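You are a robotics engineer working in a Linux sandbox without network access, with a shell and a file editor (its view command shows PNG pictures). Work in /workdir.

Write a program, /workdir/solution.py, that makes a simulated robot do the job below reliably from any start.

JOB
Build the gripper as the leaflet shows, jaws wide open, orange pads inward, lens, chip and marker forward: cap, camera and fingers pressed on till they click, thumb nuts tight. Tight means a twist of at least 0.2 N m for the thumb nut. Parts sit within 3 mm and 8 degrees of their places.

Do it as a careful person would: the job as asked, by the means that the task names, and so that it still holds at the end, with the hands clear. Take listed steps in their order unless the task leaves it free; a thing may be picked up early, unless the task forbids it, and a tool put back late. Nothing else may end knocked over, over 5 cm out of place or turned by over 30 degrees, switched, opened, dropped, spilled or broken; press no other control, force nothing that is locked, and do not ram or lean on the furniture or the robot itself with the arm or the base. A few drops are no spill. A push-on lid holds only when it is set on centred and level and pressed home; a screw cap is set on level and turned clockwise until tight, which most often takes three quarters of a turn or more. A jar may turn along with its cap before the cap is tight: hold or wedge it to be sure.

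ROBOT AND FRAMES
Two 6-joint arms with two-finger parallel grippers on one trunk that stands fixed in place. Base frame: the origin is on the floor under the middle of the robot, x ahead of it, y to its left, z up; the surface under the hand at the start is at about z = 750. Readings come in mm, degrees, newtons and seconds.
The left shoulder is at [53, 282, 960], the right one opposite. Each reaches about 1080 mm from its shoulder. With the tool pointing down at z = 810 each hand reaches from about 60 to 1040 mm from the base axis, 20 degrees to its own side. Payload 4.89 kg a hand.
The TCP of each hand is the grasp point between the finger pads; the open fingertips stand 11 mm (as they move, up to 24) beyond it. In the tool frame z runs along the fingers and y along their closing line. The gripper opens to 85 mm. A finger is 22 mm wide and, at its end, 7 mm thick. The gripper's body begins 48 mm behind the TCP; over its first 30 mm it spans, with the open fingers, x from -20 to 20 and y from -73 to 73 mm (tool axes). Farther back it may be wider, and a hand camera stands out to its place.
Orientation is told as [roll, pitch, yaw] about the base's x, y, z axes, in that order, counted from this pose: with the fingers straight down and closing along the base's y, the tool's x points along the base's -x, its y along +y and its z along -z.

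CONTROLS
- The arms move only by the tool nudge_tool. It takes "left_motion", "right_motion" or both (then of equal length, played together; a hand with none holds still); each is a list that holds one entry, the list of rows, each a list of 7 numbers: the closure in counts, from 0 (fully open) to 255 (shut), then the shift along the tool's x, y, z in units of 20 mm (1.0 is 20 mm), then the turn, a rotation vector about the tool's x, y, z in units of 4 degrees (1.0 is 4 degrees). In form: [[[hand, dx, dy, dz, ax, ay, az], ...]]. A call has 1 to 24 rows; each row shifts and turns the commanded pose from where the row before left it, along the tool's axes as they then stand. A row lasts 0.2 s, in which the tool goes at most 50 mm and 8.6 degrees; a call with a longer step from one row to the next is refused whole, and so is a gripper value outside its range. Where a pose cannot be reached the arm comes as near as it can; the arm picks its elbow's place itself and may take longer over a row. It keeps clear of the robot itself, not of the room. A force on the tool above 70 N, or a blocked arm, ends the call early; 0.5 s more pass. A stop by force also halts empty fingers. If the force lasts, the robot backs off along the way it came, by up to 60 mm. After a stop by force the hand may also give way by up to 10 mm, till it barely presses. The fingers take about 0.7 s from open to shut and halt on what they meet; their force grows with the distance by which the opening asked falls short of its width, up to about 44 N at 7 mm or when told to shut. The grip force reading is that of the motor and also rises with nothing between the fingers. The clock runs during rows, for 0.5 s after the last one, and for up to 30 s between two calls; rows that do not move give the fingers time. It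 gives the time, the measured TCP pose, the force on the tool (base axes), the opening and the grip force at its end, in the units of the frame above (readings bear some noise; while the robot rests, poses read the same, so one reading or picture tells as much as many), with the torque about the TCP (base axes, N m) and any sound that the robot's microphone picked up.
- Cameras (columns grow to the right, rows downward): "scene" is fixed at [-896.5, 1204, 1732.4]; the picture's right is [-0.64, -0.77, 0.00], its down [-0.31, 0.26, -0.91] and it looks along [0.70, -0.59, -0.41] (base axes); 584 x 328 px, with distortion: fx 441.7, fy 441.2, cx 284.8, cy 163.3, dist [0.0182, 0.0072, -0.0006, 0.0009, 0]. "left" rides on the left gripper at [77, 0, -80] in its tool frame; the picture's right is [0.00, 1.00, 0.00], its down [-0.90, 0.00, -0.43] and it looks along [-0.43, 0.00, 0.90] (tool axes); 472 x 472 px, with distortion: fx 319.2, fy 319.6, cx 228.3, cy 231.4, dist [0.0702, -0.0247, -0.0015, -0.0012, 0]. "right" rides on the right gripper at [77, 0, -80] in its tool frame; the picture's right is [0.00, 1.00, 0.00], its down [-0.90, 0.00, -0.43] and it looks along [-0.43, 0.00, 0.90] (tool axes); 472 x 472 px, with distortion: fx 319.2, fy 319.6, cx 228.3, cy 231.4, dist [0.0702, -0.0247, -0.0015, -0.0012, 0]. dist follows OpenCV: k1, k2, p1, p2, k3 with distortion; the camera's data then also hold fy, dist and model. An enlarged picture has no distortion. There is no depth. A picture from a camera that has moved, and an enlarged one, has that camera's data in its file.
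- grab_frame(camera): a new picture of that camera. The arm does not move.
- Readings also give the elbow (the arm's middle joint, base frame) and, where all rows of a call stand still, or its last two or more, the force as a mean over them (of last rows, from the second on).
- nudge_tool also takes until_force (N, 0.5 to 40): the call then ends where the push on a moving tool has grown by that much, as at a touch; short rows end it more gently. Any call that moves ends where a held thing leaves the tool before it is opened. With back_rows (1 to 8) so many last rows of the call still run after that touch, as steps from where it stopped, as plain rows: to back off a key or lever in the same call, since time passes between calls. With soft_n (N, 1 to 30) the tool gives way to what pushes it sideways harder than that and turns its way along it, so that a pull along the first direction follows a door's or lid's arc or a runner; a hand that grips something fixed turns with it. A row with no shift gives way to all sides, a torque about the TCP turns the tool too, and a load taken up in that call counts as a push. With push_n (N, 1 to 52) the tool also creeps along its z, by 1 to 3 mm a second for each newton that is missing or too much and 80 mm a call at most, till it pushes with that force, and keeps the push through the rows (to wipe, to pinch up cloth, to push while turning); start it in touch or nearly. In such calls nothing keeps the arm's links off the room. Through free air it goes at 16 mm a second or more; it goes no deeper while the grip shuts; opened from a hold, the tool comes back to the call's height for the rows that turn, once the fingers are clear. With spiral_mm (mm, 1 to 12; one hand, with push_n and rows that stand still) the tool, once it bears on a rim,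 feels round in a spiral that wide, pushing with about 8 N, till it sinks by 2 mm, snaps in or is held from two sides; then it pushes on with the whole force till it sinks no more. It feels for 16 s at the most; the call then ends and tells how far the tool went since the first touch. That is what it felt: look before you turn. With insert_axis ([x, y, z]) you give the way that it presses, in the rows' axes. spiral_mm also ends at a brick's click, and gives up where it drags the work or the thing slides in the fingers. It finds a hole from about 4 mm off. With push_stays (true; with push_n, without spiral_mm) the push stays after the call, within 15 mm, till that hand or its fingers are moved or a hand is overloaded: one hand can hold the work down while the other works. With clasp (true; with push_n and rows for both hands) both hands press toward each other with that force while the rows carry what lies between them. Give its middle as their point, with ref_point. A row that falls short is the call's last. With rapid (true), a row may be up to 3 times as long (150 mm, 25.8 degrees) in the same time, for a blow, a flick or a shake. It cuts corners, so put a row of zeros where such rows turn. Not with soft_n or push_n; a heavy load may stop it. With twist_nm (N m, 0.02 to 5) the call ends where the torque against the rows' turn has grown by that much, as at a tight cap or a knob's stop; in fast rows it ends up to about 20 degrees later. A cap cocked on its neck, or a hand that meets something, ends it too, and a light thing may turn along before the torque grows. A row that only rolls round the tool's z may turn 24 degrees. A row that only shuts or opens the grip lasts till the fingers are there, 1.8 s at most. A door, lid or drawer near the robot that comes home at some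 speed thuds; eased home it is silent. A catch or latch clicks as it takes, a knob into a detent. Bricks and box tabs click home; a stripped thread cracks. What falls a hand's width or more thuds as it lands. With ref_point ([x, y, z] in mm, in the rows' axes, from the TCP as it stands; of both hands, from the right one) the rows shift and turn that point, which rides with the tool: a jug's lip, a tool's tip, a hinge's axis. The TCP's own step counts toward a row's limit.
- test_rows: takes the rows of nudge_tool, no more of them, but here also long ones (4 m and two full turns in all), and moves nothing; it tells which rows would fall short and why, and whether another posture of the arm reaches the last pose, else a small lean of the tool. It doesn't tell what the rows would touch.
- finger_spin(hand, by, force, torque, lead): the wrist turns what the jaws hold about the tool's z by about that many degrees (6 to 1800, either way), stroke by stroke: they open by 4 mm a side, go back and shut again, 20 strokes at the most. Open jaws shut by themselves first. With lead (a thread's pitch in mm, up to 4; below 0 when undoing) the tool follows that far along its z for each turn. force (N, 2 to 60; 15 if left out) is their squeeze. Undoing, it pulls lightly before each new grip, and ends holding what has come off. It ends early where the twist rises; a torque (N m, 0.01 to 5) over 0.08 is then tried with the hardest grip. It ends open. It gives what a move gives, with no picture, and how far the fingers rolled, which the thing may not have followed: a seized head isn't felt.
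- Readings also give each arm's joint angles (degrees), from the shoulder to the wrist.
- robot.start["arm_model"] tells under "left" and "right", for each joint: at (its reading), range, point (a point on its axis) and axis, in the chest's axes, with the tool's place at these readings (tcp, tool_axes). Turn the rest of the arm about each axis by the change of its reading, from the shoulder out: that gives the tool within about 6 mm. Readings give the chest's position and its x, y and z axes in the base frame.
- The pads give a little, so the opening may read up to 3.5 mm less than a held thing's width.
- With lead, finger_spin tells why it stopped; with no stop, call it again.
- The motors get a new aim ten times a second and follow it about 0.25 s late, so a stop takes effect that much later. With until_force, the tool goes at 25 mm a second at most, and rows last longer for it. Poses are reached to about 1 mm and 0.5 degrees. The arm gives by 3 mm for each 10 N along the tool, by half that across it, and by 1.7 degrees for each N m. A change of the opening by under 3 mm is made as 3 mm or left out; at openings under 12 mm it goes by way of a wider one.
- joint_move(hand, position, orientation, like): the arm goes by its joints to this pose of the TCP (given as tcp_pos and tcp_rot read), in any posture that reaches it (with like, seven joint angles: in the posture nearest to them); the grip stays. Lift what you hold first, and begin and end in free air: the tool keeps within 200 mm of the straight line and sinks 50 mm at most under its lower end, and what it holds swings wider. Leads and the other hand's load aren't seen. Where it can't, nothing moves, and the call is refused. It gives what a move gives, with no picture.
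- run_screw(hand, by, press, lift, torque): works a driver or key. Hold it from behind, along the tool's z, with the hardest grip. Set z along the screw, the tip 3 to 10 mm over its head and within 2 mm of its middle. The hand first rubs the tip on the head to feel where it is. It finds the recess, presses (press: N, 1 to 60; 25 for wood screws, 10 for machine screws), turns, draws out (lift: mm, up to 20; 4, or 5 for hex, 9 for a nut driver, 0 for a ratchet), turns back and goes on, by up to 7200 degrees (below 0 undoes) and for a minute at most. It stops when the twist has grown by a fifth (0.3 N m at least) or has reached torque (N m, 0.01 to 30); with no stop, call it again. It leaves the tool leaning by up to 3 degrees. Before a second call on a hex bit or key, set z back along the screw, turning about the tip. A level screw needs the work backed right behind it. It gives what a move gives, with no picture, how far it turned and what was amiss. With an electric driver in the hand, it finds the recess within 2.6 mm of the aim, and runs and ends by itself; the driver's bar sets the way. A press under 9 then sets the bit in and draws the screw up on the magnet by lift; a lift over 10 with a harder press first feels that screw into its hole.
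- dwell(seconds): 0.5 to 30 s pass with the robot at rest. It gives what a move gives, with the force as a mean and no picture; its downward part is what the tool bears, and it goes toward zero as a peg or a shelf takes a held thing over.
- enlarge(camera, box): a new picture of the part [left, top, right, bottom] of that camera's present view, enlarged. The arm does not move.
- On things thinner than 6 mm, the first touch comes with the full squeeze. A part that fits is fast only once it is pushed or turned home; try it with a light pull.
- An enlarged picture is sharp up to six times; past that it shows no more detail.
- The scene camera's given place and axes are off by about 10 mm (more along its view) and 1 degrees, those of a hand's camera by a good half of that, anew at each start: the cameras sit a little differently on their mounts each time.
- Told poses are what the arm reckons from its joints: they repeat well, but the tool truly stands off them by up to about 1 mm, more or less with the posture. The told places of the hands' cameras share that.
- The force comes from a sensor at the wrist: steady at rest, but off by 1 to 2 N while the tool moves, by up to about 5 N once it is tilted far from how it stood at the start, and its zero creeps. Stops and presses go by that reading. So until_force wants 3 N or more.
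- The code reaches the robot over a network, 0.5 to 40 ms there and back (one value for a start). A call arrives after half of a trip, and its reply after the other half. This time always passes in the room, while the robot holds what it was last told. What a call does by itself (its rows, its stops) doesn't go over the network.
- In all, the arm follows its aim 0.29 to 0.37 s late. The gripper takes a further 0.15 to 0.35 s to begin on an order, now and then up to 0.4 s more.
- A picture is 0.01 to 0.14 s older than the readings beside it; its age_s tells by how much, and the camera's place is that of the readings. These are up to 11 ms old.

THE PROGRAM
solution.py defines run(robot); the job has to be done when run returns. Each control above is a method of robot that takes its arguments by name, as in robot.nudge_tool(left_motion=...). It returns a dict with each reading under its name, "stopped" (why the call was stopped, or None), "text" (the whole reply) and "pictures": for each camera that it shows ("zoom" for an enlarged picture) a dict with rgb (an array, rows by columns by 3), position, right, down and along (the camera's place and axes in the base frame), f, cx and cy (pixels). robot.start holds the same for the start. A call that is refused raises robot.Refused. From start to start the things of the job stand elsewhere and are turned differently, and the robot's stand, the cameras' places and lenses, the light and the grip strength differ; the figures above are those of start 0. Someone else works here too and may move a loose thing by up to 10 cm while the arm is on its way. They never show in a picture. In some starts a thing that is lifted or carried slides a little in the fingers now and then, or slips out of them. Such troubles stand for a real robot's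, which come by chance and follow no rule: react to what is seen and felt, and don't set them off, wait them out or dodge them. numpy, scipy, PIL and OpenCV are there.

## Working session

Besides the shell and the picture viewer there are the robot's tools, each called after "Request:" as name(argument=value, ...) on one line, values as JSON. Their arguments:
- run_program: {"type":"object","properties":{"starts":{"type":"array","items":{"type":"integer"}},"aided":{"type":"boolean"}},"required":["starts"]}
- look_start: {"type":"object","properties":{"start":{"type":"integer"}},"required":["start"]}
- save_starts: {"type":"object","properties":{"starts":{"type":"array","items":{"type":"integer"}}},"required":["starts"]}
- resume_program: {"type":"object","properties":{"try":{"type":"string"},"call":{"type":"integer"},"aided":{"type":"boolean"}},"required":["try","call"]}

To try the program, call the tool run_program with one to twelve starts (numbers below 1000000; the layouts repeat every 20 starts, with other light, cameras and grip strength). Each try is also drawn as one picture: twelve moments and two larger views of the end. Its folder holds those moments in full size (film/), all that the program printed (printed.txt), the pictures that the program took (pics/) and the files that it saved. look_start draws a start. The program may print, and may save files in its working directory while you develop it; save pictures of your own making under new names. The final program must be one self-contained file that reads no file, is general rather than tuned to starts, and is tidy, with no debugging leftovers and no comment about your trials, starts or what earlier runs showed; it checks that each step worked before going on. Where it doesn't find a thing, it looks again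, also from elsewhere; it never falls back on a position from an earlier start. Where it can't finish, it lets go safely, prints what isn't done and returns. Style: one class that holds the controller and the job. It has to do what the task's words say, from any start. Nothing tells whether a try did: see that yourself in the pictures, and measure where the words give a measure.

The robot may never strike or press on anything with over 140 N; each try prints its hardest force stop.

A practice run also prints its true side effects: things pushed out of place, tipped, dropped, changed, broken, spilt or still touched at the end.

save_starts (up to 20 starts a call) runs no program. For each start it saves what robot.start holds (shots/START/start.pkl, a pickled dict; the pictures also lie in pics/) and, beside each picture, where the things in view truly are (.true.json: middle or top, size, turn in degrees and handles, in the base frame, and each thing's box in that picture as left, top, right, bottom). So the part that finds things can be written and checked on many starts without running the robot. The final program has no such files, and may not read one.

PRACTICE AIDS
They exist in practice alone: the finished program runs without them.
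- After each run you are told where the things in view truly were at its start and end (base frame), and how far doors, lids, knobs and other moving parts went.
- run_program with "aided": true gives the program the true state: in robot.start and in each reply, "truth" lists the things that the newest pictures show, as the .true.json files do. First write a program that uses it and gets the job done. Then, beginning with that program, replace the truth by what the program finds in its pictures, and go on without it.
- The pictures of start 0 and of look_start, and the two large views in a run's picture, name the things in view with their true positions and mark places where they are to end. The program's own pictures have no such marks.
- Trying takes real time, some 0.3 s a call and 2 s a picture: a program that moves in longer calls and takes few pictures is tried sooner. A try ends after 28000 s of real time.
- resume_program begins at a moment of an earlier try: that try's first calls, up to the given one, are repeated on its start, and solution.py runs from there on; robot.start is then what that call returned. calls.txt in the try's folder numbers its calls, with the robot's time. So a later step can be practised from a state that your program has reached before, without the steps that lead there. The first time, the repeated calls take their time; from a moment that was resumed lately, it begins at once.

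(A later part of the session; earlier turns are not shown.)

Request:
run_program(starts=[200,201,202,203,204,205,206,207,208,209])

```text
start 200: the program ran to its end; ended at 1137 s after 730 calls; force stops 0; side effects: none; picture: runs/016_start200/film.png
truly, at the start (base frame, mm): gripper body middle [601.0, -92.0, 789.0], turned -150.0 degrees; gear motor middle [534.0, 244.0, 780.0], turned 178.0 degrees; pinion gear middle [527.0, 175.0, 764.0], turned -8.0 degrees; gear rack middle [619.0, 338.0, 771.0], turned -121.0 degrees; guide roller middle [688.0, 312.0, 764.0], turned 37.0 degrees; cover strip middle [520.0, -342.0, 762.0], turned 129.0 degrees; rubber fingertip middle [694.0, -539.0, 761.0], turned -173.0 degrees; gear rack middle [655.0, 97.0, 774.0], turned -2.0 degrees; guide roller middle [699.0, 236.0, 764.0], turned -94.0 degrees; cover strip middle [640.0, -357.0, 763.0], turned -90.0 degrees; rubber fingertip middle [708.0, -424.0, 774.0], turned 92.0 degrees; marker tile middle [680.0, -460.0, 785.0], turned -90.0 degrees; driver card middle [738.0, -460.0, 785.0], turned -90.0 degrees; shaft cap middle [783.0, 303.0, 757.0], turned 153.0 degrees; thumb nut middle [583.0, 148.0, 765.0], turned -106.0 degrees; gripper finger middle [735.0, -280.0, 769.0], turned 41.0 degrees
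truly, at the end (base frame, mm): gripper body middle [601.0, -92.0, 789.0], turned -150.0 degrees; pinion gear middle [599.0, -90.0, 802.0], turned -60.0 degrees; gear rack middle [578.0, -114.0, 812.0], turned -150.0 degrees; guide roller middle [619.0, -122.0, 802.0], turned 38.0 degrees; cover strip middle [619.0, -122.0, 814.0], turned -151.0 degrees; rubber fingertip middle [694.0, -539.0, 761.0], turned -173.0 degrees; gear rack middle [621.0, -67.0, 812.0], turned 30.0 degrees; guide roller middle [582.0, -58.0, 802.0], turned -91.0 degrees; cover strip middle [582.0, -58.0, 814.0], turned 29.0 degrees; rubber fingertip middle [708.0, -424.0, 774.0], turned 92.0 degrees; marker tile middle [612.0, -20.0, 797.0], turned -150.0 degrees; driver card middle [533.0, -64.0, 797.0], turned -150.0 degrees; shaft cap middle [599.0, -90.0, 815.0], turned 94.0 degrees; thumb nut middle [581.0, -58.0, 826.0], turned -140.0 degrees; gripper finger middle [735.0, -280.0, 769.0], turned 41.0 degrees; thumb nut middle [618.0, -122.0, 826.0], turned -115.0 degrees
done 1136.6

start 201: the program ran to its end; ended at 1412 s after 872 calls; force stops 0; side effects: none; picture: runs/016_start201/film.png
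truly, at the start (base frame, mm): gripper body middle [584.0, 59.0, 789.0], turned -141.0 degrees; gear motor middle [476.0, 474.0, 772.0], turned -75.0 degrees; pinion gear middle [540.0, 386.0, 764.0], turned -97.0 degrees; gear rack middle [593.0, 382.0, 774.0], turned -89.0 degrees; guide roller middle [659.0, 470.0, 756.0], turned -83.0 degrees; cover strip middle [518.0, -192.0, 763.0], turned -90.0 degrees; rubber fingertip middle [488.0, -331.0, 774.0], turned -14.0 degrees; gear rack middle [596.0, 260.0, 774.0], turned -89.0 degrees; guide roller middle [535.0, 296.0, 764.0], turned 106.0 degrees; cover strip middle [576.0, -192.0, 763.0], turned -90.0 degrees; rubber fingertip middle [591.0, -339.0, 774.0], turned -35.0 degrees; marker tile middle [630.0, -310.0, 785.0], turned -90.0 degrees; driver card middle [688.0, -310.0, 785.0], turned -90.0 degrees; shaft cap middle [469.0, 420.0, 765.0], turned -23.0 degrees; thumb nut middle [684.0, 395.0, 765.0], turned 127.0 degrees; gripper finger middle [463.0, -120.0, 765.0], turned -27.0 degrees
truly, at the end (base frame, mm): gripper body middle [584.0, 59.0, 789.0], turned -141.0 degrees; gear motor middle [582.0, 61.0, 794.0], turned -141.0 degrees; pinion gear middle [582.0, 61.0, 802.0], turned -142.0 degrees; gear rack middle [600.0, 88.0, 812.0], turned 39.0 degrees; cover strip middle [606.0, 32.0, 814.0], turned -141.0 degrees; rubber fingertip middle [624.0, 95.0, 876.0], turned 39.0 degrees; gear rack middle [565.0, 34.0, 812.0], turned -141.0 degrees; cover strip middle [559.0, 90.0, 814.0], turned -141.0 degrees; rubber fingertip middle [540.0, 26.0, 876.0], turned -140.0 degrees; marker tile middle [582.0, 132.0, 797.0], turned -141.0 degrees; driver card middle [511.0, 76.0, 797.0], turned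 -141.0 degrees; shaft cap middle [582.0, 61.0, 815.0], turned -73.0 degrees; thumb nut middle [559.0, 89.0, 826.0], turned 74.0 degrees; gripper finger middle [629.0, 99.0, 844.0], turned 39.0 degrees; thumb nut middle [605.0, 32.0, 826.0], turned -175.0 degrees; gripper finger middle [536.0, 22.0, 844.0], turned -141.0 degrees
done 1412.0

start 202: the program ran to its end; ended at 802 s after 577 calls; force stops 0; side effects: none; picture: runs/016_start202/film.png
truly, at the start (base frame, mm): gripper body middle [590.0, -78.0, 789.0], turned -146.0 degrees; gear motor middle [557.0, 376.0, 777.0], turned -120.0 degrees; pinion gear middle [652.0, 323.0, 764.0], turned 73.0 degrees; gear rack middle [738.0, 365.0, 773.0], turned 25.0 degrees; guide roller middle [514.0, 289.0, 758.0], turned -94.0 degrees; cover strip middle [522.0, -294.0, 762.0], turned -43.0 degrees; rubber fingertip middle [504.0, -410.0, 761.0], turned -85.0 degrees; gear rack middle [576.0, 96.0, 771.0], turned 83.0 degrees; guide roller middle [640.0, 271.0, 764.0], turned 153.0 degrees; cover strip middle [626.0, -292.0, 763.0], turned -90.0 degrees; rubber fingertip middle [603.0, -422.0, 774.0], turned 175.0 degrees; marker tile middle [680.0, -410.0, 785.0], turned -90.0 degrees; driver card middle [738.0, -410.0, 785.0], turned -90.0 degrees; shaft cap middle [662.0, 179.0, 765.0], turned -92.0 degrees; thumb nut middle [728.0, 296.0, 765.0], turned -65.0 degrees; gripper finger middle [790.0, -399.0, 761.0], turned -157.0 degrees
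truly, at the end (base frame, mm): gripper body middle [590.0, -78.0, 789.0], turned -146.0 degrees; gear motor middle [589.0, -76.0, 794.0], turned -145.0 degrees; pinion gear middle [652.0, 323.0, 764.0], turned 73.0 degrees; gear rack middle [738.0, 365.0, 773.0], turned 25.0 degrees; guide roller middle [514.0, 289.0, 758.0], turned -94.0 degrees; cover strip middle [522.0, -294.0, 762.0], turned -43.0 degrees; rubber fingertip middle [504.0, -410.0, 761.0], turned -85.0 degrees; gear rack middle [576.0, 96.0, 771.0], turned 83.0 degrees; guide roller middle [567.0, -46.0, 802.0], turned 158.0 degrees; cover strip middle [626.0, -292.0, 763.0], turned -90.0 degrees; rubber fingertip middle [603.0, -422.0, 774.0], turned 175.0 degrees; marker tile middle [680.0, -410.0, 785.0], turned -90.0 degrees; driver card middle [738.0, -410.0, 785.0], turned -90.0 degrees; shaft cap middle [662.0, 179.0, 765.0], turned -92.0 degrees; thumb nut middle [728.0, 296.0, 765.0], turned -65.0 degrees; gripper finger middle [790.0, -399.0, 761.0], turned -157.0 degrees
done 801.4

start 203: the program ran to its end; ended at 984 s after 620 calls; force stops 0; side effects: none; picture: runs/016_start203/film.png
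truly, at the start (base frame, mm): gripper body middle [510.0, -10.0, 789.0], turned 13.0 degrees; gear motor middle [476.0, 370.0, 780.0], turned -81.0 degrees; pinion gear middle [425.0, 244.0, 763.0], turned 154.0 degrees; gear rack middle [565.0, 425.0, 772.0], turned -12.0 degrees; guide roller middle [644.0, 401.0, 764.0], turned -122.0 degrees; cover strip middle [449.0, -219.0, 763.0], turned 88.0 degrees; rubber fingertip middle [444.0, -425.0, 766.0], turned -2.0 degrees; gear rack middle [555.0, 238.0, 774.0], turned -89.0 degrees; guide roller middle [554.0, 352.0, 764.0], turned -52.0 degrees; cover strip middle [574.0, -251.0, 763.0], turned -99.0 degrees; rubber fingertip middle [498.0, -332.0, 774.0], turned -2.0 degrees; marker tile middle [580.0, -360.0, 785.0], turned -90.0 degrees; driver card middle [638.0, -360.0, 785.0], turned -90.0 degrees; shaft cap middle [677.0, 285.0, 762.0], turned -16.0 degrees; thumb nut middle [610.0, 337.0, 765.0], turned 160.0 degrees; gripper finger middle [411.0, -339.0, 764.0], turned -128.0 degrees
truly, at the end (base frame, mm): gripper body middle [510.0, -10.0, 789.0], turned 13.0 degrees; gear rack middle [484.0, -29.0, 812.0], turned -167.0 degrees; cover strip middle [503.0, 23.0, 814.0], turned 13.0 degrees; rubber fingertip middle [444.0, -425.0, 766.0], turned -2.0 degrees; gear rack middle [538.0, 3.0, 812.0], turned 12.0 degrees; cover strip middle [520.0, -49.0, 814.0], turned -167.0 degrees; rubber fingertip middle [498.0, -332.0, 774.0], turned -2.0 degrees; marker tile middle [480.0, -77.0, 797.0], turned 13.0 degrees; driver card middle [567.0, -58.0, 797.0], turned 13.0 degrees; thumb nut middle [519.0, -49.0, 826.0], turned 86.0 degrees; gripper finger middle [410.0, -340.0, 764.0], turned -128.0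 degrees; thumb nut middle [503.0, 23.0, 826.0], turned -155.0 degrees; gripper finger middle [626.0, -281.0, 769.0], turned -164.0 degrees; wrist camera middle [497.0, 45.0, 824.0], turned 13.0 degrees; kitting board middle [549.0, -290.0, 761.0], turned -90.0 degrees; grey plug middle [428.0, -620.0, 765.0], turned -90.0 degrees
done 984.0

start 204: the program ran to its end; ended at 494 s after 347 calls; force stops 0; side effects: none; picture: runs/016_start204/film.png
truly, at the start (base frame, mm): gripper body middle [692.0, -110.0, 789.0], turned 120.0 degrees; gear motor middle [642.0, 278.0, 780.0], turned -60.0 degrees; pinion gear middle [630.0, 190.0, 764.0], turned -80.0 degrees; gear rack middle [706.0, 253.0, 774.0], turned -90.0 degrees; guide roller middle [756.0, 197.0, 764.0], turned -137.0 degrees; cover strip middle [597.0, -387.0, 763.0], turned 92.0 degrees; rubber fingertip middle [728.0, -526.0, 766.0], turned -119.0 degrees; gear rack middle [706.0, 131.0, 774.0], turned -90.0 degrees; guide roller middle [750.0, 296.0, 764.0], turned -32.0 degrees; cover strip middle [646.0, -399.0, 763.0], turned 94.0 degrees; rubber fingertip middle [692.0, -457.0, 774.0], turned -87.0 degrees; marker tile middle [730.0, -460.0, 785.0], turned -90.0 degrees; driver card middle [788.0, -460.0, 785.0], turned -90.0 degrees; shaft cap middle [661.0, 90.0, 765.0], turned -172.0 degrees; thumb nut middle [789.0, 241.0, 765.0], turned -8.0 degrees; gripper finger middle [830.0, -376.0, 766.0], turned 164.0 degrees
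truly, at the end (base frame, mm): gripper body middle [692.0, -110.0, 789.0], turned 120.0 degrees; gear motor middle [695.0, -109.0, 794.0], turned -59.0 degrees; pinion gear middle [695.0, -108.0, 802.0], turned -59.0 degrees; gear rack middle [718.0, -129.0, 812.0], turned -60.0 degrees; guide roller middle [726.0, -90.0, 802.0], turned -162.0 degrees; cover strip middle [597.0, -387.0, 763.0], turned 92.0 degrees; rubber fingertip middle [728.0, -526.0, 766.0], turned -119.0 degrees; gear rack middle [636.0, 212.0, 774.0], turned 0.0 degrees; guide roller middle [663.0, -127.0, 802.0], turned -65.0 degrees; cover strip middle [646.0, -399.0, 763.0], turned 94.0 degrees; rubber fingertip middle [692.0, -457.0, 774.0], turned -87.0 degrees; marker tile middle [730.0, -460.0, 785.0], turned -90.0 degrees; driver card middle [788.0, -460.0, 785.0], turned -90.0 degrees; shaft cap middle [661.0, 90.0, 765.0], turned -172.0 degrees; thumb nut middle [789.0, 241.0, 765.0], turned -8.0 degrees; gripper finger middle [830.0, -376.0, 766.0], turned 164.0 degrees
done 494.4

start 205: the program ran to its end; ended at 1372 s after 851 calls; force stops 0; side effects: none; picture: runs/016_start205/film.png
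truly, at the start (base frame, mm): gripper body middle [536.0, -42.0, 789.0], turned -165.0 degrees; gear motor middle [483.0, 304.0, 780.0], turned 172.0 degrees; pinion gear middle [611.0, 270.0, 764.0], turned 47.0 degrees; gear rack middle [597.0, 368.0, 770.0], turned -154.0 degrees; guide roller middle [584.0, 189.0, 764.0], turned -71.0 degrees; rubber fingertip middle [673.0, -225.0, 774.0], turned -8.0 degrees; gear rack middle [552.0, 117.0, 774.0], turned 11.0 degrees; guide roller middle [479.0, 257.0, 764.0], turned -63.0 degrees; cover strip middle [613.0, -310.0, 763.0], turned -4.0 degrees; rubber fingertip middle [548.0, -436.0, 774.0], turned -146.0 degrees; marker tile middle [630.0, -410.0, 785.0], turned -90.0 degrees; driver card middle [688.0, -410.0, 785.0], turned -90.0 degrees; shaft cap middle [472.0, 214.0, 765.0], turned -13.0 degrees; thumb nut middle [664.0, 188.0, 765.0], turned -102.0 degrees; gripper finger middle [720.0, -335.0, 769.0], turned 148.0 degrees; thumb nut middle [682.0, 118.0, 765.0], turned 179.0 degrees
truly, at the end (base frame, mm): gripper body middle [537.0, -43.0, 789.0], turned -165.0 degrees; gear motor middle [536.0, -39.0, 794.0], turned 105.0 degrees; pinion gear middle [536.0, -39.0, 802.0], turned 16.0 degrees; gear rack middle [562.0, -23.0, 812.0], turned 14.0 degrees; cover strip middle [545.0, -76.0, 814.0], turned -165.0 degrees; rubber fingertip middle [587.0, -27.0, 876.0], turned 14.0 degrees; gear rack middle [509.0, -56.0, 812.0], turned -164.0 degrees; cover strip middle [527.0, -4.0, 814.0], turned 15.0 degrees; rubber fingertip middle [484.0, -54.0, 876.0], turned -164.0 degrees; marker tile middle [565.0, 24.0, 797.0], turned -165.0 degrees; driver card middle [478.0, 3.0, 797.0], turned -165.0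 degrees; shaft cap middle [536.0, -39.0, 815.0], turned -64.0 degrees; thumb nut middle [526.0, -4.0, 826.0], turned -133.0 degrees; gripper finger middle [593.0, -25.0, 844.0], turned 14.0 degrees; thumb nut middle [545.0, -76.0, 826.0], turned 155.0 degrees; gripper finger middle [478.0, -55.0, 844.0], turned -164.0 degrees
truly, parts that move: table scale tare button slides from 0 (shut) to 2 (open) mm: -0 at the start, -0 to -0 on the way, -0 at the end
done 1372.4

start 206: the program ran to its end; ended at 1242 s after 792 calls; force stops 0; side effects: none; picture: runs/016_start206/film.png
truly, at the start (base frame, mm): gripper body middle [564.0, 32.0, 789.0], turned 12.0 degrees; gear motor middle [447.0, 469.0, 779.0], turned 162.0 degrees; pinion gear middle [451.0, 353.0, 764.0], turned 27.0 degrees; gear rack middle [543.0, 431.0, 774.0], turned -72.0 degrees; guide roller middle [504.0, 357.0, 764.0], turned 14.0 degrees; cover strip middle [621.0, -368.0, 760.0], turned -11.0 degrees; rubber fingertip middle [442.0, -228.0, 774.0], turned 29.0 degrees; gear rack middle [553.0, 286.0, 774.0], turned -88.0 degrees; guide roller middle [625.0, 388.0, 764.0], turned -88.0 degrees; cover strip middle [520.0, -192.0, 763.0], turned -87.0 degrees; rubber fingertip middle [608.0, -202.0, 774.0], turned 113.0 degrees; marker tile middle [580.0, -307.0, 785.0], turned -87.0 degrees; driver card middle [638.0, -304.0, 785.0], turned -87.0 degrees; shaft cap middle [437.0, 263.0, 765.0], turned 153.0 degrees; thumb nut middle [641.0, 341.0, 765.0], turned -124.0 degrees; gripper finger middle [640.0, -144.0, 769.0], turned 75.0 degrees
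truly, at the end (base frame, mm): gripper body middle [564.0, 32.0, 789.0], turned 12.0 degrees; gear motor middle [565.0, 29.0, 794.0], turned 12.0 degrees; pinion gear middle [565.0, 29.0, 802.0], turned -78.0 degrees; gear rack middle [591.0, 45.0, 812.0], turned 12.0 degrees; cover strip middle [557.0, 65.0, 814.0], turned 11.0 degrees; rubber fingertip middle [616.0, 40.0, 876.0], turned 12.0 degrees; gear rack middle [538.0, 14.0, 812.0], turned -169.0 degrees; cover strip middle [572.0, -7.0, 814.0], turned -169.0 degrees; rubber fingertip middle [513.0, 19.0, 876.0], turned -168.0 degrees; marker tile middle [532.0, -33.0, 797.0], turned 12.0 degrees; driver card middle [620.0, -17.0, 797.0], turned 12.0 degrees; shaft cap middle [565.0, 29.0, 815.0], turned 99.0 degrees; thumb nut middle [557.0, 65.0, 826.0], turned -165.0 degrees; gripper finger middle [507.0, 17.0, 844.0], turned -168.0 degrees; thumb nut middle [572.0, -7.0, 826.0], turned -127.0 degrees; gripper finger middle [622.0, 41.0, 844.0], turned 11.0 degrees
done 1242.0

start 207: the program ran to its end; ended at 1225 s after 791 calls; force stops 0; side effects: none; picture: runs/016_start207/film.png
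truly, at the start (base frame, mm): gripper body middle [669.0, -22.0, 789.0], turned -24.0 degrees; gear motor middle [597.0, 427.0, 777.0], turned -146.0 degrees; pinion gear middle [524.0, 362.0, 763.0], turned -78.0 degrees; gear rack middle [653.0, 348.0, 774.0], turned -94.0 degrees; guide roller middle [610.0, 360.0, 764.0], turned 126.0 degrees; cover strip middle [515.0, -280.0, 761.0], turned -120.0 degrees; rubber fingertip middle [668.0, -217.0, 774.0], turned 34.0 degrees; gear rack middle [662.0, 163.0, 774.0], turned 130.0 degrees; guide roller middle [727.0, 305.0, 764.0], turned 27.0 degrees; cover strip middle [626.0, -242.0, 763.0], turned -90.0 degrees; rubber fingertip middle [633.0, -382.0, 774.0], turned -104.0 degrees; marker tile middle [680.0, -360.0, 785.0], turned -90.0 degrees; driver card middle [738.0, -360.0, 785.0], turned -90.0 degrees; shaft cap middle [511.0, 156.0, 760.0], turned -11.0 degrees; thumb nut middle [742.0, 239.0, 765.0], turned -100.0 degrees; gripper finger middle [792.0, -244.0, 761.0], turned 174.0 degrees
truly, at the end (base frame, mm): gripper body middle [669.0, -22.0, 789.0], turned -24.0 degrees; gear motor middle [668.0, -25.0, 794.0], turned 66.0 degrees; pinion gear middle [668.0, -25.0, 802.0], turned -25.0 degrees; gear rack middle [700.0, -28.0, 812.0], turned -23.0 degrees; cover strip middle [682.0, 10.0, 814.0], turned 156.0 degrees; rubber fingertip middle [717.0, -46.0, 876.0], turned -23.0 degrees; gear rack middle [636.0, -21.0, 812.0], turned 157.0 degrees; cover strip middle [654.0, -58.0, 814.0], turned 156.0 degrees; rubber fingertip middle [619.0, -3.0, 876.0], turned 157.0 degrees; marker tile middle [604.0, -57.0, 797.0], turned -23.0 degrees; driver card middle [687.0, -94.0, 797.0], turned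 -23.0 degrees; shaft cap middle [668.0, -25.0, 815.0], turned 19.0 degrees; thumb nut middle [683.0, 10.0, 826.0], turned -101.0 degrees; gripper finger middle [613.0, -1.0, 844.0], turned 157.0 degrees; thumb nut middle [653.0, -58.0, 826.0], turned 20.0 degrees; gripper finger middle [723.0, -48.0, 844.0], turned -23.0 degrees
done 1225.4

start 208: the program ran to its end; ended at 508 s after 323 calls; force stops 0; side effects: none; picture: runs/016_start208/film.png
truly, at the start (base frame, mm): gripper body middle [561.0, -116.0, 789.0], turned -94.0 degrees; gear motor middle [576.0, 241.0, 780.0], turned 66.0 degrees; pinion gear middle [693.0, 162.0, 764.0], turned -106.0 degrees; gear rack middle [541.0, 169.0, 774.0], turned -165.0 degrees; guide roller middle [651.0, 247.0, 764.0], turned 25.0 degrees; cover strip middle [472.0, -306.0, 762.0], turned 4.0 degrees; gear rack middle [614.0, 54.0, 772.0], turned 103.0 degrees; guide roller middle [469.0, 286.0, 758.0], turned 92.0 degrees; cover strip middle [576.0, -342.0, 763.0], turned -90.0 degrees; rubber fingertip middle [553.0, -450.0, 774.0], turned 138.0 degrees; marker tile middle [630.0, -460.0, 785.0], turned -90.0 degrees; driver card middle [688.0, -460.0, 785.0], turned -90.0 degrees; shaft cap middle [492.0, 45.0, 757.0], turned -142.0 degrees; thumb nut middle [706.0, 317.0, 761.0], turned -67.0 degrees; gripper finger middle [733.0, -323.0, 761.0], turned -168.0 degrees; thumb nut middle [675.0, 84.0, 765.0], turned 51.0 degrees
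truly, at the end (base frame, mm): gripper body middle [561.0, -116.0, 789.0], turned -94.0 degrees; gear motor middle [558.0, -116.0, 794.0], turned 85.0 degrees; pinion gear middle [693.0, 162.0, 764.0], turned -106.0 degrees; gear rack middle [541.0, 169.0, 774.0], turned -165.0 degrees; cover strip middle [472.0, -306.0, 762.0], turned 4.0 degrees; rubber fingertip middle [484.0, -535.0, 760.0], turned -102.0 degrees; gear rack middle [614.0, 54.0, 772.0], turned 103.0 degrees; guide roller middle [731.0, 257.0, 758.0], turned -164.0 degrees; cover strip middle [576.0, -342.0, 763.0], turned -90.0 degrees; rubber fingertip middle [553.0, -450.0, 774.0], turned 138.0 degrees; marker tile middle [630.0, -460.0, 785.0], turned -90.0 degrees; driver card middle [688.0, -460.0, 785.0], turned -90.0 degrees; shaft cap middle [492.0, 45.0, 757.0], turned -142.0 degrees; thumb nut middle [706.0, 317.0, 761.0], turned -68.0 degrees; gripper finger middle [733.0, -323.0, 761.0], turned -168.0 degrees; thumb nut middle [675.0, 84.0, 765.0], turned 51.0 degrees
done 508.2

start 209: the program did not end by itself; ended at 86 s after 66 calls; force stops 0; side effects: none; picture: runs/016_start209/film.png
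truly, at the start (base frame, mm): gripper body middle [667.0, -30.0, 789.0], turned -139.0 degrees; gear motor middle [799.0, 268.0, 780.0], turned 59.0 degrees; pinion gear middle [589.0, 248.0, 764.0], turned -111.0 degrees; gear rack middle [702.0, 293.0, 774.0], turned 100.0 degrees; guide roller middle [597.0, 353.0, 764.0], turned -97.0 degrees; cover strip middle [812.0, -274.0, 763.0], turned 67.0 degrees; rubber fingertip middle [584.0, -215.0, 774.0], turned -158.0 degrees; gear rack middle [675.0, 186.0, 774.0], turned -89.0 degrees; guide roller middle [634.0, 236.0, 764.0], turned 176.0 degrees; cover strip middle [674.0, -297.0, 763.0], turned -75.0 degrees; rubber fingertip middle [742.0, -327.0, 774.0], turned 116.0 degrees; marker tile middle [730.0, -391.0, 785.0], turned -90.0 degrees; driver card middle [789.0, -390.0, 785.0], turned -90.0 degrees; shaft cap middle [586.0, 175.0, 765.0], turned 130.0 degrees; thumb nut middle [782.0, 214.0, 765.0], turned -95.0 degrees; gripper finger middle [576.0, -264.0, 769.0], turned -74.0 degrees
truly, at the end (base frame, mm): gripper body middle [667.0, -30.0, 789.0], turned -139.0 degrees; gear motor middle [799.0, 268.0, 780.0], turned 59.0 degrees; pinion gear middle [589.0, 248.0, 764.0], turned -111.0 degrees; gear rack middle [702.0, 293.0, 774.0], turned 100.0 degrees; guide roller middle [597.0, 353.0, 764.0], turned -97.0 degrees; cover strip middle [812.0, -274.0, 763.0], turned 67.0 degrees; rubber fingertip middle [584.0, -215.0, 774.0], turned -158.0 degrees; gear rack middle [675.0, 186.0, 774.0], turned -89.0 degrees; guide roller middle [634.0, 236.0, 764.0], turned 176.0 degrees; cover strip middle [674.0, -297.0, 763.0], turned -75.0 degrees; rubber fingertip middle [742.0, -327.0, 774.0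], turned 116.0 degrees; marker tile middle [730.0, -391.0, 785.0], turned -90.0 degrees; driver card middle [789.0, -390.0, 785.0], turned -90.0 degrees; shaft cap middle [586.0, 175.0, 765.0], turned 130.0 degrees; thumb nut middle [782.0, 214.0, 765.0], turned -95.0 degrees; gripper finger middle [576.0, -264.0, 769.0], turned -74.0 degrees
```

```bash
cd /workdir
ls runs/016_start209; cat runs/016_start209/printed.txt | tail -20; cat runs/016_start209/log.txt | tail; tail -5 runs/016_start209/calls.txt; for k in 200 202 203 204 208; do echo "#### $k"; grep -n "TROUBLE\|Error\|DROPPED\|STOP" runs/016_start$k/log.txt | cut -c1-200 | head -20; done
```

```text
calls.pkl
calls.txt
film
film.png
log.txt
notes.pkl
pics
printed.txt
solution.py
62 81.4 s enlarge
63 83.1 s nudge_tool
64 83.1 s enlarge
65 85.6 s nudge_tool
66 85.6 s enlarge
#### 200
98:   STOP nudge_tool stopped in row 3 (left hand): it sank and bears again, or is held from two sides; the commanded pose is now the measured one
172:   STOP nudge_tool stopped in row 4 (left hand): the torque grew by the amount asked; the commanded pose is now the measured one
174:   STOP nudge_tool stopped in row 3 (left hand): the torque grew by the amount asked; the commanded pose is now the measured one
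206:   STOP nudge_tool stopped in row 19 (left hand): the torque grew by the amount asked; the commanded pose is now the measured one
248:565/907 TROUBLE the stand is not where it was 
258:591/943 TROUBLE the stand is not where it was 
268:617/979 TROUBLE the stand is not where it was 
278:643/1015 TROUBLE the stand is not where it was 
288:669/1051 TROUBLE the stand is not where it was 
298:695/1087 TROUBLE the stand is not where it was 
308:721/1123 TROUBLE the stand is not where it was 
317:    raise LookupError('the %s could not be put in' % todo.label)
318:LookupError: the camera could not be put in
#### 202
31:77/136 TROUBLE the motor has been moved 
69:290/425 TROUBLE there is no free way for the hand 
73:342/493 TROUBLE there is no free way for the hand 
75:380/542 TROUBLE there is no free way for the hand 
77:418/591 TROUBLE there is no free way for the hand 
79:456/640 TROUBLE there is no free way for the hand 
81:494/691 TROUBLE there is no free way for the hand 
84:539/751 TROUBLE there is no free way for the hand 
86:577/801 TROUBLE there is no free way for the hand 
92:    raise LookupError('the %s could not be put in' % todo.label)
93:LookupError: the rear roller could not be put in
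#### 203
48:   STOP nudge_tool stopped in row 3 (left hand): it sank and bears again, or is held from two sides; the commanded pose is now the measured one
152:   STOP nudge_tool stopped in row 3 (left hand): it sank and bears again, or is held from two sides; the commanded pose is now the measured one
164:   STOP nudge_tool stopped in row 5 (left hand): the torque grew by the amount asked; the commanded pose is now the measured one
167:   STOP nudge_tool stopped in row 6 (left hand): the torque grew by the amount asked; the commanded pose is now the measured one
169:   STOP nudge_tool stopped in row 7 (left hand): the torque grew by the amount asked; the commanded pose is now the measured one
193:   STOP nudge_tool stopped in row 5 (left hand): the torque grew by the amount asked; the commanded pose is now the measured one
195:   STOP nudge_tool stopped in row 8 (left hand): the torque grew by the amount asked; the commanded pose is now the measured one
251:564/924 TROUBLE the hand was stopped on its way 
255:572/932 TROUBLE the hand was stopped on its way 
259:580/941 TROUBLE the hand was stopped on its way 
263:588/950 TROUBLE the hand was stopped on its way 
267:596/958 TROUBLE the hand was stopped on its way 
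271:604/967 TROUBLE the hand was stopped on its way 
275:612/975 TROUBLE the hand was stopped on its way 
279:620/984 TROUBLE the hand was stopped on its way 
285:    raise LookupError('the %s could not be put in' % todo.label)
286:LookupError: the left finger could not be put in
#### 204
89:200/308 TROUBLE there is no room to look from near 
144:    raise LookupError('the %s could not be put in' % todo.label)
145:LookupError: the front rack could not be put in
#### 208
60:204/304 TROUBLE the hand was stopped on its way 
73:241/369 TROUBLE the fingers missed the roller 
86:277/430 TROUBLE the fingers missed the roller 
92:292/454 TROUBLE the fingers missed the roller 
98:307/478 TROUBLE the fingers missed the roller 
104:323/508 TROUBLE the fingers missed the roller 
110:    raise LookupError('the %s could not be put in' % todo.label)
111:LookupError: the rear roller could not be put in
```

```bash
cd /workdir && grep -v "base\|pregrasp\|carrier\|^@" runs/016_start207/log.txt | sed -n '/===== cap/,$p' | cut -c1-230
```

```text
===== cap 333 473.1 cpu 83
341/487 inspect cap [0.63 0.50 0.46 0.62] [0.47] [512.16 162.55 760.82] 87.82 floor 0.35 #54
341/487 plan left None cost 2.56 1.32 1.27 tilt 42.82 45.00 w 21 32 
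347/503   grip 20.30 21 27.00 [-0.30 -1.30 -3.70] 
350/509   load 0.59 [-0.13 0.3  0.42 0.13 0.81 -0.12] #56
353/513   put [ 0.05 -0.42 -2.11 0.03 0.01 -0.29] stopped in row 6 (left hand): the force on the tool changed by as much as was asked; the commanded pose now lies on the row's line, as far along as the tool got [0.40 -1.70 -1.10] 
362/523 inspect cap [0.80 0.80 0.80 0.80] [0.53] [614.01 286.97 758.18] 1.34 floor -0.07 #57
362/523 plan left cap cost 0.64 0.00 0.24 tilt 0.00 0.36 w 21 32 
368/533   grip 20.90 21 27.00 [0.50 0.00 0.50] 
372/540   load 0.66 [-0.54 0.12 0.05 0.18 -3.61 0.02] #61
372/540   correct [ 0.13 -0.83 0.11 3.7 -0.74 0.02] 
374/541   load 0.68 [ 0.05 -0.03 -0.06 0.15 -0.61 0.01] #64
374/541   correct [-0.59 -0.26 0.01 0.35 -0.19 0. ] 
376/544   down 6.92 True [-1.20 -0.40 0.70] 
   STOP nudge_tool stopped in row 3 (left hand): it sank and bears again, or is held from two sides; the commanded pose is now the measured one
377/546   spiral [ 0.05 -0.4 -0.88 -0.19 -0.1  0.11] stopped in row 3 (left hand): it sank and bears again, or is held from two sides; the commanded pose is now the measured one snap [0.60 -0.60 0.50] 
379/549   eased 835.40 [-0.10 0.50 2.90] 
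387/556 CHECK cap 0.76 [-0.13 0.8  0.09 -0.87 -0.24 -0.01] #67
===== front nut 387 556.3 cpu 91
394/564 inspect nut [0.80 0.80 0.80 0.80] [0.26 0.26] [543.33 232.5  759.02] 0.79 floor 0.91 #68
394/564 plan left front nut cost 0.16 0.00 0.07 tilt 0.00 0.09 w 26.60 37.60 
400/574   grip 26.50 26.60 26.30 [0.20 0.60 0.60] 
404/579   load 0.60 [ 0.76 0.2  0.43 -0.08 0.87 -0.03] #71
404/579   correct [ 0.34 -0.3  0.39 -1.07 -0.16 -0. ] 
406/582   down 6.21 True [-0.40 0.20 1.00] 
407/584   run 115.10 [-0.07  0.21  5.71] None 0.01 [0.08 0.06 0.03] [-2.00 2.30 2.70] 26.50 
411/594   run 310.30 [0.13 0.31 3.11] None 0.00 [0.13 0.12 0.05] [-2.80 2.40 3.50] 26.50 
415/605   run 310.14 [0.73 0.11 0.11] None 0.00 [0.09 0.08 0.03] [1.50 2.20 4.20] 26.80 
419/616   run 310.27 [ 0.63  0.21 -2.59] None 0.02 [0.10 0.00 0.04] [-0.10 2.60 4.90] 26.50 
423/628   tighten 94.98 [-0.27 -0.29 -4.69] None 0.01 [0.13 0.21 0.04] [-2.20 1.90 1.10] 27.00 None 
424/631   run 215.44 [ 0.53  0.21 -5.29] None 0.04 [0.11 0.06 0.03] [0.00 3.50 4.40] 25.90 
428/643   tighten 94.95 [-0.57 -0.29 -5.39] None 0.03 [0.12 0.22 0.06] [-4.00 0.30 6.30] 26.80 None 
429/646   run 215.18 [ 0.23  0.11 -5.49] None 0.06 [0.02 0.00 0.05] [1.50 2.30 2.80] 26.50 
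433/658   tighten 94.98 [-0.07 -0.19 -5.39] None 0.03 [0.10 0.18 0.04] [-2.20 1.90 4.00] 26.70 None 
434/661   run 215.21 [ 0.33  0.01 -5.39] None 0.04 [0.16 0.05 0.04] [-0.20 -0.10 3.30] 26.80 
438/674   tighten 95.03 [-0.27 -0.39 -5.39] None 0.03 [0.14 0.15 0.06] [-1.90 1.50 3.30] 27.20 None 
   STOP nudge_tool stopped in row 7 (left hand): the torque grew by the amount asked; the commanded pose is now the measured one
439/676   run 115.53 [ 0.13  0.31 -5.29] stopped in row 7 (left hand): the torque grew by the amount asked; the commanded pose is now the measured one 0.06 [-0.01 -0.04 -0.22] [-0.20 0.70 0.70] 25.90 
   STOP nudge_tool stopped in row 3 (left hand): the torque grew by the amount asked; the commanded pose is now the measured one
443/682   tighten 2.95 [ 0.03  0.11 -5.49] stopped in row 3 (left hand): the torque grew by the amount asked; the commanded pose is now the measured one 0.03 [0.00 -0.01 -0.19] [-0.60 0.00 0.40] 26.60 None 
451/690 CHECK front nut 0.72 [ 0.02 -0.23 0.63 0.83 0.34 -0. ] #73
===== rear nut 451 690.1 cpu 94
458/698 inspect nut [0.76 0.76 0.76 0.76] [0.25 0.25] [741.35 238.35 758.79] 0.90 floor 0.67 #74
458/698 plan left rear nut cost 0.16 0.00 0.09 tilt 0.00 0.02 w 26.60 37.60 
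464/709   grip 26.50 26.60 26.40 [-0.20 0.10 0.10] 
468/714   load 0.57 [-0.16 0.12 -0.09 0.47 0.39 0.03] #77
468/714   correct [-0.71 -0.25 -0.27 0.42 -0.13 0. ] 
470/716   down 6.33 True [0.30 0.40 0.50] 
471/719   run 199.71 [1.36 0.22 5.73] None 0.02 [-0.15 -0.11 0.03] [2.60 1.20 3.80] 26.50 
475/730   run 309.93 [-0.04  0.12  3.03] None -0.01 [-0.08 0.05 0.04] [-0.60 2.10 3.30] 26.50 
479/740   run 310.29 [0.36 0.22 0.03] None 0.00 [-0.14 -0.04 0.04] [-0.70 2.00 3.50] 26.80 
483/751   run 310.17 [ 0.56  0.02 -2.97] None 0.04 [-0.15 -0.05 0.04] [1.60 -0.80 2.60] 26.50 
487/763   tighten 95.04 [ 0.86  0.32 -4.67] None 0.02 [-0.03 0.05 0.06] [4.00 -1.60 2.10] 27.30 None 
488/766   run 215.36 [ 0.76  0.32 -4.57] None 0.06 [-0.24 -0.01 0.08] [2.90 -1.00 4.20] 25.90 
492/778   tighten 94.92 [ 0.36  0.02 -4.77] None 0.00 [-0.04 0.06 0.03] [2.00 -1.40 3.90] 27.00 None 
493/782   run 215.54 [ 0.66  0.22 -4.77] None 0.03 [-0.13 -0.13 0.04] [1.70 -1.50 3.90] 25.90 
497/795   tighten 94.94 [ 0.16 -0.18 -4.77] None -0.02 [-0.07 0.12 0.09] [1.70 -1.70 4.10] 27.20 None 
501/807   tighten 94.97 [ 0.36  0.12 -4.77] None -0.02 [-0.03 0.06 0.04] [2.30 -1.40 3.80] 26.80 None 
505/817   tighten 94.99 [ 0.96  0.32 -4.67] None 0.04 [-0.02 0.07 0.04] [2.60 -1.50 4.50] 26.50 None 
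   STOP nudge_tool stopped in row 9 (left hand): the torque grew by the amount asked; the commanded pose is now the measured one
506/820   run 170.41 [ 0.56 -0.18 -4.67] stopped in row 9 (left hand): the torque grew by the amount asked; the commanded pose is now the measured one 0.04 [-0.03 -0.03 -0.13] [0.80 -0.80 -0.20] 25.90 
   STOP nudge_tool stopped in row 4 (left hand): the torque grew by the amount asked; the commanded pose is now the measured one
510/828   tighten 11.24 [ 0.76  0.22 -4.47] stopped in row 4 (left hand): the torque grew by the amount asked; the commanded pose is now the measured one 0.04 [0.01 0.03 -0.08] [-0.10 0.40 -0.30] 26.70 None 
518/836 CHECK rear nut 0.72 [-0.01 -0.2  0.42 0.3  0.56 0. ] #79
===== marker tile 518 836.1 cpu 97
526/849 inspect tile [0.52 0.45 0.42 0.52] [0.44] [ 680.6  -360.26  759.08] 1.55 floor 0.96 #80
526/849 plan right marker tile cost 1.44 0.30 0.09 tilt 0.00 0.03 w 4 15 
532/858   grip 4.00 4 22.70 [0.50 -0.40 0.60] 
536/864   load 0.67 [-0.59 -0.28 -0.04 0.11 0.35 0.22] #83
536/864   correct [ 0.08 0.46 -0.71 -0.22 -0.38 0.28] 
538/868   down 5.75 False [0.90 -0.60 0.90] 
546/875 CHECK marker tile 0.56 [-0.45 -0.2 -0.1  0.09 -0.15 0.41] #85
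===== driver card 546 875.1 cpu 98
553/883 inspect card [0.51 0.48 0.23 0.51] [0.48] [ 739.73 -360.57  758.49] 0.24 floor 0.48 #86
553/883 plan right driver card cost 1.44 0.31 0.07 tilt 0.00 0.05 w 4 15 
559/892   grip 4.00 4 23.10 [0.90 -0.50 0.30] 
563/899   load 0.54 [-0.22 -0.18 -0.15 -0.19 -0.17 0.45] #89
563/899   correct [ 0.12 -0.09 -0.49 -0.32 0.11 0.54] 
565/902   down 5.33 False [0.10 -0.20 0.60] 
573/910 CHECK driver card 0.56 [ 0.27 -0.11 -0.02 0.18 -0.08 0.6 ] #91
===== camera 573 910.1 cpu 99
580/918 inspect camera [0.63 0.52 0.63 0.63] [0.44 0.52 0.40] [ 795.23 -365.83  758.77] 83.37 floor -0.45 #92
580/918 plan right camera in its stand cost 0.00 1.24 1.46 tilt 38.90 45.18 w 34 45 
586/930   grip 34.40 34 26.90 [0.10 -0.40 1.10] 
590/936   load 0.70 [-0.17 0.05 0.43 -0.47 -0.94 0.57] #95
590/936   correct [-0.7  1.46 0.19 -1.16 0.01 -0.02] 
592/940   down 1.77 True [0.20 -1.50 1.00] 
593/957   spiral [ 1.86 0.94 2.07 0.36 -0.42 -0.93] None None [-0.40 1.20 7.10] 
595/958   load 0.71 [-0.08 -0.  -0.01 -0.06 -0.06 0.04] #97
595/958   correct [ 0.18 0.6  3.1  0.35 -0.32 -1.07] 
597/960   load 0.69 [-0.57 0.  0.26 -0.07 -0.56 0.03] #99
597/960   correct [ 0.35 0.73 1.54 -0.59 -0.05 -0.16] 
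599/963   down 1.38 True [0.50 -1.50 1.10] 
608/974 inspect camera [0.56 0.49 0.26 0.56] [0.21 0.49 0.21] [ 737.91 -232.17  758.59] 0.40 floor 0.53 #100
608/974 plan right camera cost 0.00 0.33 0.07 tilt 0.00 0.08 w 34 45 
614/983   grip 34.00 34 26.40 [0.20 -0.40 0.50] 
618/989   load 0.59 [-1.45 0.09 0.69 -0.22 -1.16 -0.02] #103
618/989   correct [ 0.82 -1.09 0.96 -1.02 0.2 -0.32] 
620/993   down 0.31 True [1.00 -0.40 1.30] 
622/995   press 15 872.57 None [-0.50 -0.20 13.80] None 
623/997   press 22 871.57 None [-4.30 -3.40 22.10] snap 
624/999   eased 871.57 [0.00 -0.90 2.90] 
632/1006 CHECK camera 0.54 [ 0.29 0.34 0.05 1.15 -0.26 -0.07] #105
===== left finger 632 1006.4 cpu 103
639/1014 inspect finger [0.74 0.42 0.28 0.74] [] [ 784.8  -280.28  761.93] 90.41 floor 0.55 #106
639/1014 plan right None cost 1.94 1.41 1.27 tilt 45.00 45.00 w 8 19 
645/1024   grip 7.90 8 27.00 [-0.50 -1.00 0.00] 
648/1031   load 0.74 [-0.69 0.06 0.11 0.35 -0.25 -0.27] #108
651/1035   put [-0.22 -0.29 -2.05 -0.08 -0.35 -0.01] stopped in row 6 (right hand): the force on the tool changed by as much as was asked; the commanded pose now lies on the row's line, as far along as the tool got [1.00 -0.50 2.7
660/1044 inspect finger [0.57 0.24 0.26 0.57] [] [ 579.78 -289.08  758.16] 0.36 floor 0.08 #109
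660/1044 plan right left finger cost 0.00 0.35 0.11 tilt 0.00 0.06 w 22 33 
666/1055   grip 22.00 22 26.40 [0.90 -0.70 0.40] 
670/1061   load 0.72 [-0.48 -0.11 -0.06 -0.19 1.18 0.05] #113
670/1061   correct [-0.97 0.98 -0.2 -0.63 -1.14 0.24] 
672/1065   down 1.37 True [0.90 -0.60 0.70] 
674/1067   press 15 867.07 None [-1.20 -1.80 14.00] None 
675/1069   press 22 865.77 None [-1.40 -0.80 21.10] snap 
676/1071   eased 866.07 [1.20 -0.30 0.60] 
684/1078 CHECK left finger 0.66 [-0.38 0.02 0.37 0.31 -0.17 -0.24] #116
===== right finger 684 1078.0 cpu 106
691/1087 inspect finger [0.74 0.33 0.27 0.74] [] [ 693.21 -242.37  769.12] 89.83 floor -0.02 #117
691/1087 plan right None cost 1.94 1.30 1.27 tilt 45.00 45.00 w 8 19 
697/1097   grip 7.90 8 27.40 [0.00 -0.50 0.00] 
700/1102   load 0.73 [-0.04 0.12 0.05 0.38 0.44 -0.04] #119
703/1106   put [-0.03 -0.32 -2.06 -0.09 -0.26 -0.23] stopped in row 5 (right hand): the force on the tool changed by as much as was asked; the commanded pose now lies on the row's line, as far along as the tool got [0.70 -0.40 2.1
712/1116 inspect finger [0.56 0.56 0.22 0.56] [] [ 698.58 -288.84  757.95] 0.29 floor -0.11 #120
712/1116 plan right right finger cost 0.00 0.37 0.08 tilt 0.00 0.12 w 22 33 
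718/1126   grip 22.00 22 26.30 [0.50 -0.20 0.70] 
722/1133   load 0.67 [-0.16 -0.06 -0.14 0.21 0.67 -0.08] #124
722/1133   correct [-0.58 -0.42 -0.25 -0.26 -0.61 -0.27] 
724/1137   down 1.43 True [0.70 -0.40 1.40] 
726/1140   press 15 867.14 None [-2.80 -1.80 16.40] None 
727/1142   press 22 866.04 None [-3.90 -2.60 22.00] snap 
728/1143   eased 866.24 [0.70 -0.70 2.40] 
736/1151 CHECK right finger 0.63 [-0.  0.08 -0.06 0.29 0.03 -0.56] #127
===== left fingertip 736 1150.8 cpu 110
743/1160 inspect tip [0.63 0.32 0.29 0.63] [0.32] [ 632.07 -384.39  758.66] 0.88 floor 0.46 #128
743/1160 plan right left fingertip cost 0.00 0.33 0.11 tilt 0.00 0.06 w 22.80 33.80 
749/1171   grip 21.60 22.80 26.20 [0.20 -1.10 0.60] 
753/1178   load 0.66 [ 0.69 0.06 0.39 -0.25 -0.11 -0.03] #132
753/1178   correct [ 1.29 -0.59 0.06 -0.11 0.42 -0.2 ] 
755/1181   down 0.32 False [0.00 -0.60 3.50] 
763/1189 CHECK left fingertip 0.61 [ 0.39 0.18 0.6  0.16 -0.78 -0.27] #135
===== right fingertip 763 1188.7 cpu 112
770/1197 inspect tip [0.63 0.32 0.30 0.63] [0.32] [ 669.21 -217.74  758.64] 0.67 floor 0.49 #136
770/1197 plan right right fingertip cost 0.00 0.03 0.08 tilt 0.00 0.29 w 22.80 33.80 
776/1206   grip 21.60 22.80 26.10 [0.50 -0.20 0.70] 
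780/1212   load 0.42 [-0.48 0.14 0.46 0.11 -0.3 -0.08] #140
780/1212   correct [-0.85 -0.16 -0.23 0.28 0.28 0.02] 
782/1214   down 18.53 True [0.40 -0.50 1.10] 
   STOP nudge_tool stopped in row 3 (right hand): it sank and bears again, or is held from two sides; the commanded pose is now the measured one
783/1218   spiral [ 0.36 -0.66 -0.37 0.03 -0.04 0.01] stopped in row 3 (right hand): it sank and bears again, or is held from two sides; the commanded pose is now the measured one None [0.00 -0.80 1.40] 
791/1225 CHECK right fingertip 0.49 [ 0.08 -0.07 0.6  0.23 0.21 -1.19] #143
```

```bash
cd /workdir && cat dev/replay.py dev/vn.py dev/build.py dev/ed.py; cat runs/016_start209/calls.txt | tail -32; free -m
```

```text
import sys,pickle,glob,numpy as np,cv2
sys.path.insert(0,'/workdir/dev')
from sm import sm,gam
np.set_printoptions(precision=2,suppress=True,linewidth=200)
def calls(run,decode=True):
    if 'runs/' not in run: run=sorted(glob.glob('/workdir/runs/*'+run))[-1]
    out=[]
    with open(run+'/calls.pkl','rb') as f:
        while True:
            try: c=pickle.load(f)
            except Exception: break
            if decode:
                for p in c[2]['pictures'].values(): p['rgb']=cv2.imdecode(p['rgb'],1)
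            out.append(c)
    return out
def pics(C,kind): return [(c[3],list(c[2]['pictures'].values())[0],c[2].get('truth')) for c in C if c[3] and c[3][0]==kind and c[0] in('enlarge','grab_frame')]
from tools import *
from cl import mk
def notes(run):
    if 'runs/' not in run: run=sorted(glob.glob('/workdir/runs/*'+run))[-1]
    C=calls(run,False); out={}
    with open(run+'/notes.pkl','rb') as f:
        while True:
            try: n,what,V,items,things=pickle.load(f)
            except Exception: break
            out[n]=(what,V,items,things)
    def get(n):
        what,V,items,things=out[n]; R=lambda L:[Record(name=a,form=kind(a).form,place=p) for a,p in L]
        return Record(what=what,views=[mk(C,d) for d in V],items=R(items),things=R([t for t in things if t[0]!='mat']),mats=R([t for t in things if t[0]=='mat']))
    return get
def crop(v,form,place,size=300,pad=1.3,g=.6,hiders=()):
    c=project(v,apply(place,form.middle)); s=v.f/np.linalg.norm(v.pose[:3,3]-apply(place,form.middle)); r=min(max(form.radius,25)*s*pad,250); k=size/(2*r)
    A=np.array([[k,0,size/2-k*c[0]],[0,k,size/2-k*c[1]]]); im=cv2.warpAffine(gam(v.rgb,g).astype(np.uint8),A,(size,size),flags=cv2.INTER_CUBIC)
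    e=edge_steps(v,form,place,1,hiders,700)
    if e:
        for u,w in e.pixels@A[:,:2].T+A[:,2]: cv2.circle(im,(int(u*16),int(w*16)),11,(255,0,0),-1,cv2.LINE_AA,4)
    return im
if __name__=='__main__':
    ims=[];L=[]; cache={}
    for a in sys.argv[1:]:
        run,*ns=a.split(':'); run=run.replace('_','_start') if '_' in run else 'start'+run; g=cache.get(run) or cache.setdefault(run,notes(run))
        for n in ns:
            N=g(int(n)); it=N.items[0]
            for v in N.views: ims.append(crop(v,it.form,it.place,330,hiders=[t for t in N.things if np.abs(t.place-it.place).max()>3 or t.name!=it.name])); L.append('%s #%s %s'%(run[-3:],n,N.what))
    sm(ims,'pics/a.png',min(6,len(ims)),330,L)
import sys,glob
src=''.join(open(f).read() for f in sorted(glob.glob('/workdir/src/*.py')))
open('/workdir/dev/sol.py','w').write(src)
for h in sys.argv[1:]: src+='\n\n'+open('/workdir/dev/'+h+'.py').read()
open('/workdir/solution.py','w').write(src)
compile(src,'solution.py','exec')
class Ed:
    def __init__(s,p): s.p='/workdir/'+p; s.s=open(s.p).read()
    def rep(s,a,b):
        assert s.s.count(a)==1,(s.s.count(a),a)
        s.s=s.s.replace(a,b); s.save()
    def fn(s,name,text):
        """replace a whole function or method"""
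        import re
        m=re.search(r'^( *)def %s\('%name,s.s,re.M); ind=m.group(1); a=m.start()
        e=re.compile(r'\n+(?= {0,%d}\S)'%len(ind)).search(s.s,m.end())
        b=e.start() if e else len(s.s)
        s.s=s.s[:a]+text.strip('\n')+(s.s[b:] if e else '\n'); s.save()
    def save(s): open(s.p,'w').write(s.s)
35 32.9 s nudge_tool
36 32.9 s grab_frame
37 34.4 s nudge_tool
38 34.4 s grab_frame
39 35.9 s nudge_tool
40 35.9 s grab_frame
41 45.7 s nudge_tool
42 45.7 s enlarge
43 48.0 s nudge_tool
44 48.0 s enlarge
45 50.2 s nudge_tool
46 50.2 s enlarge
47 53.1 s nudge_tool
48 53.1 s enlarge
49 54.8 s nudge_tool
50 54.8 s enlarge
51 57.3 s nudge_tool
52 57.3 s enlarge
53 68.7 s nudge_tool
54 69.7 s nudge_tool
55 74.0 s nudge_tool
56 74.0 s enlarge
57 76.4 s nudge_tool
58 76.4 s enlarge
59 78.5 s nudge_tool
60 78.5 s enlarge
61 81.4 s nudge_tool
62 81.4 s enlarge
63 83.1 s nudge_tool
64 83.1 s enlarge
65 85.6 s nudge_tool
66 85.6 s enlarge
               total        used        free      shared  buff/cache   available
Mem:            3984         364        3607          13         239        3619
Swap:              0           0           0
```

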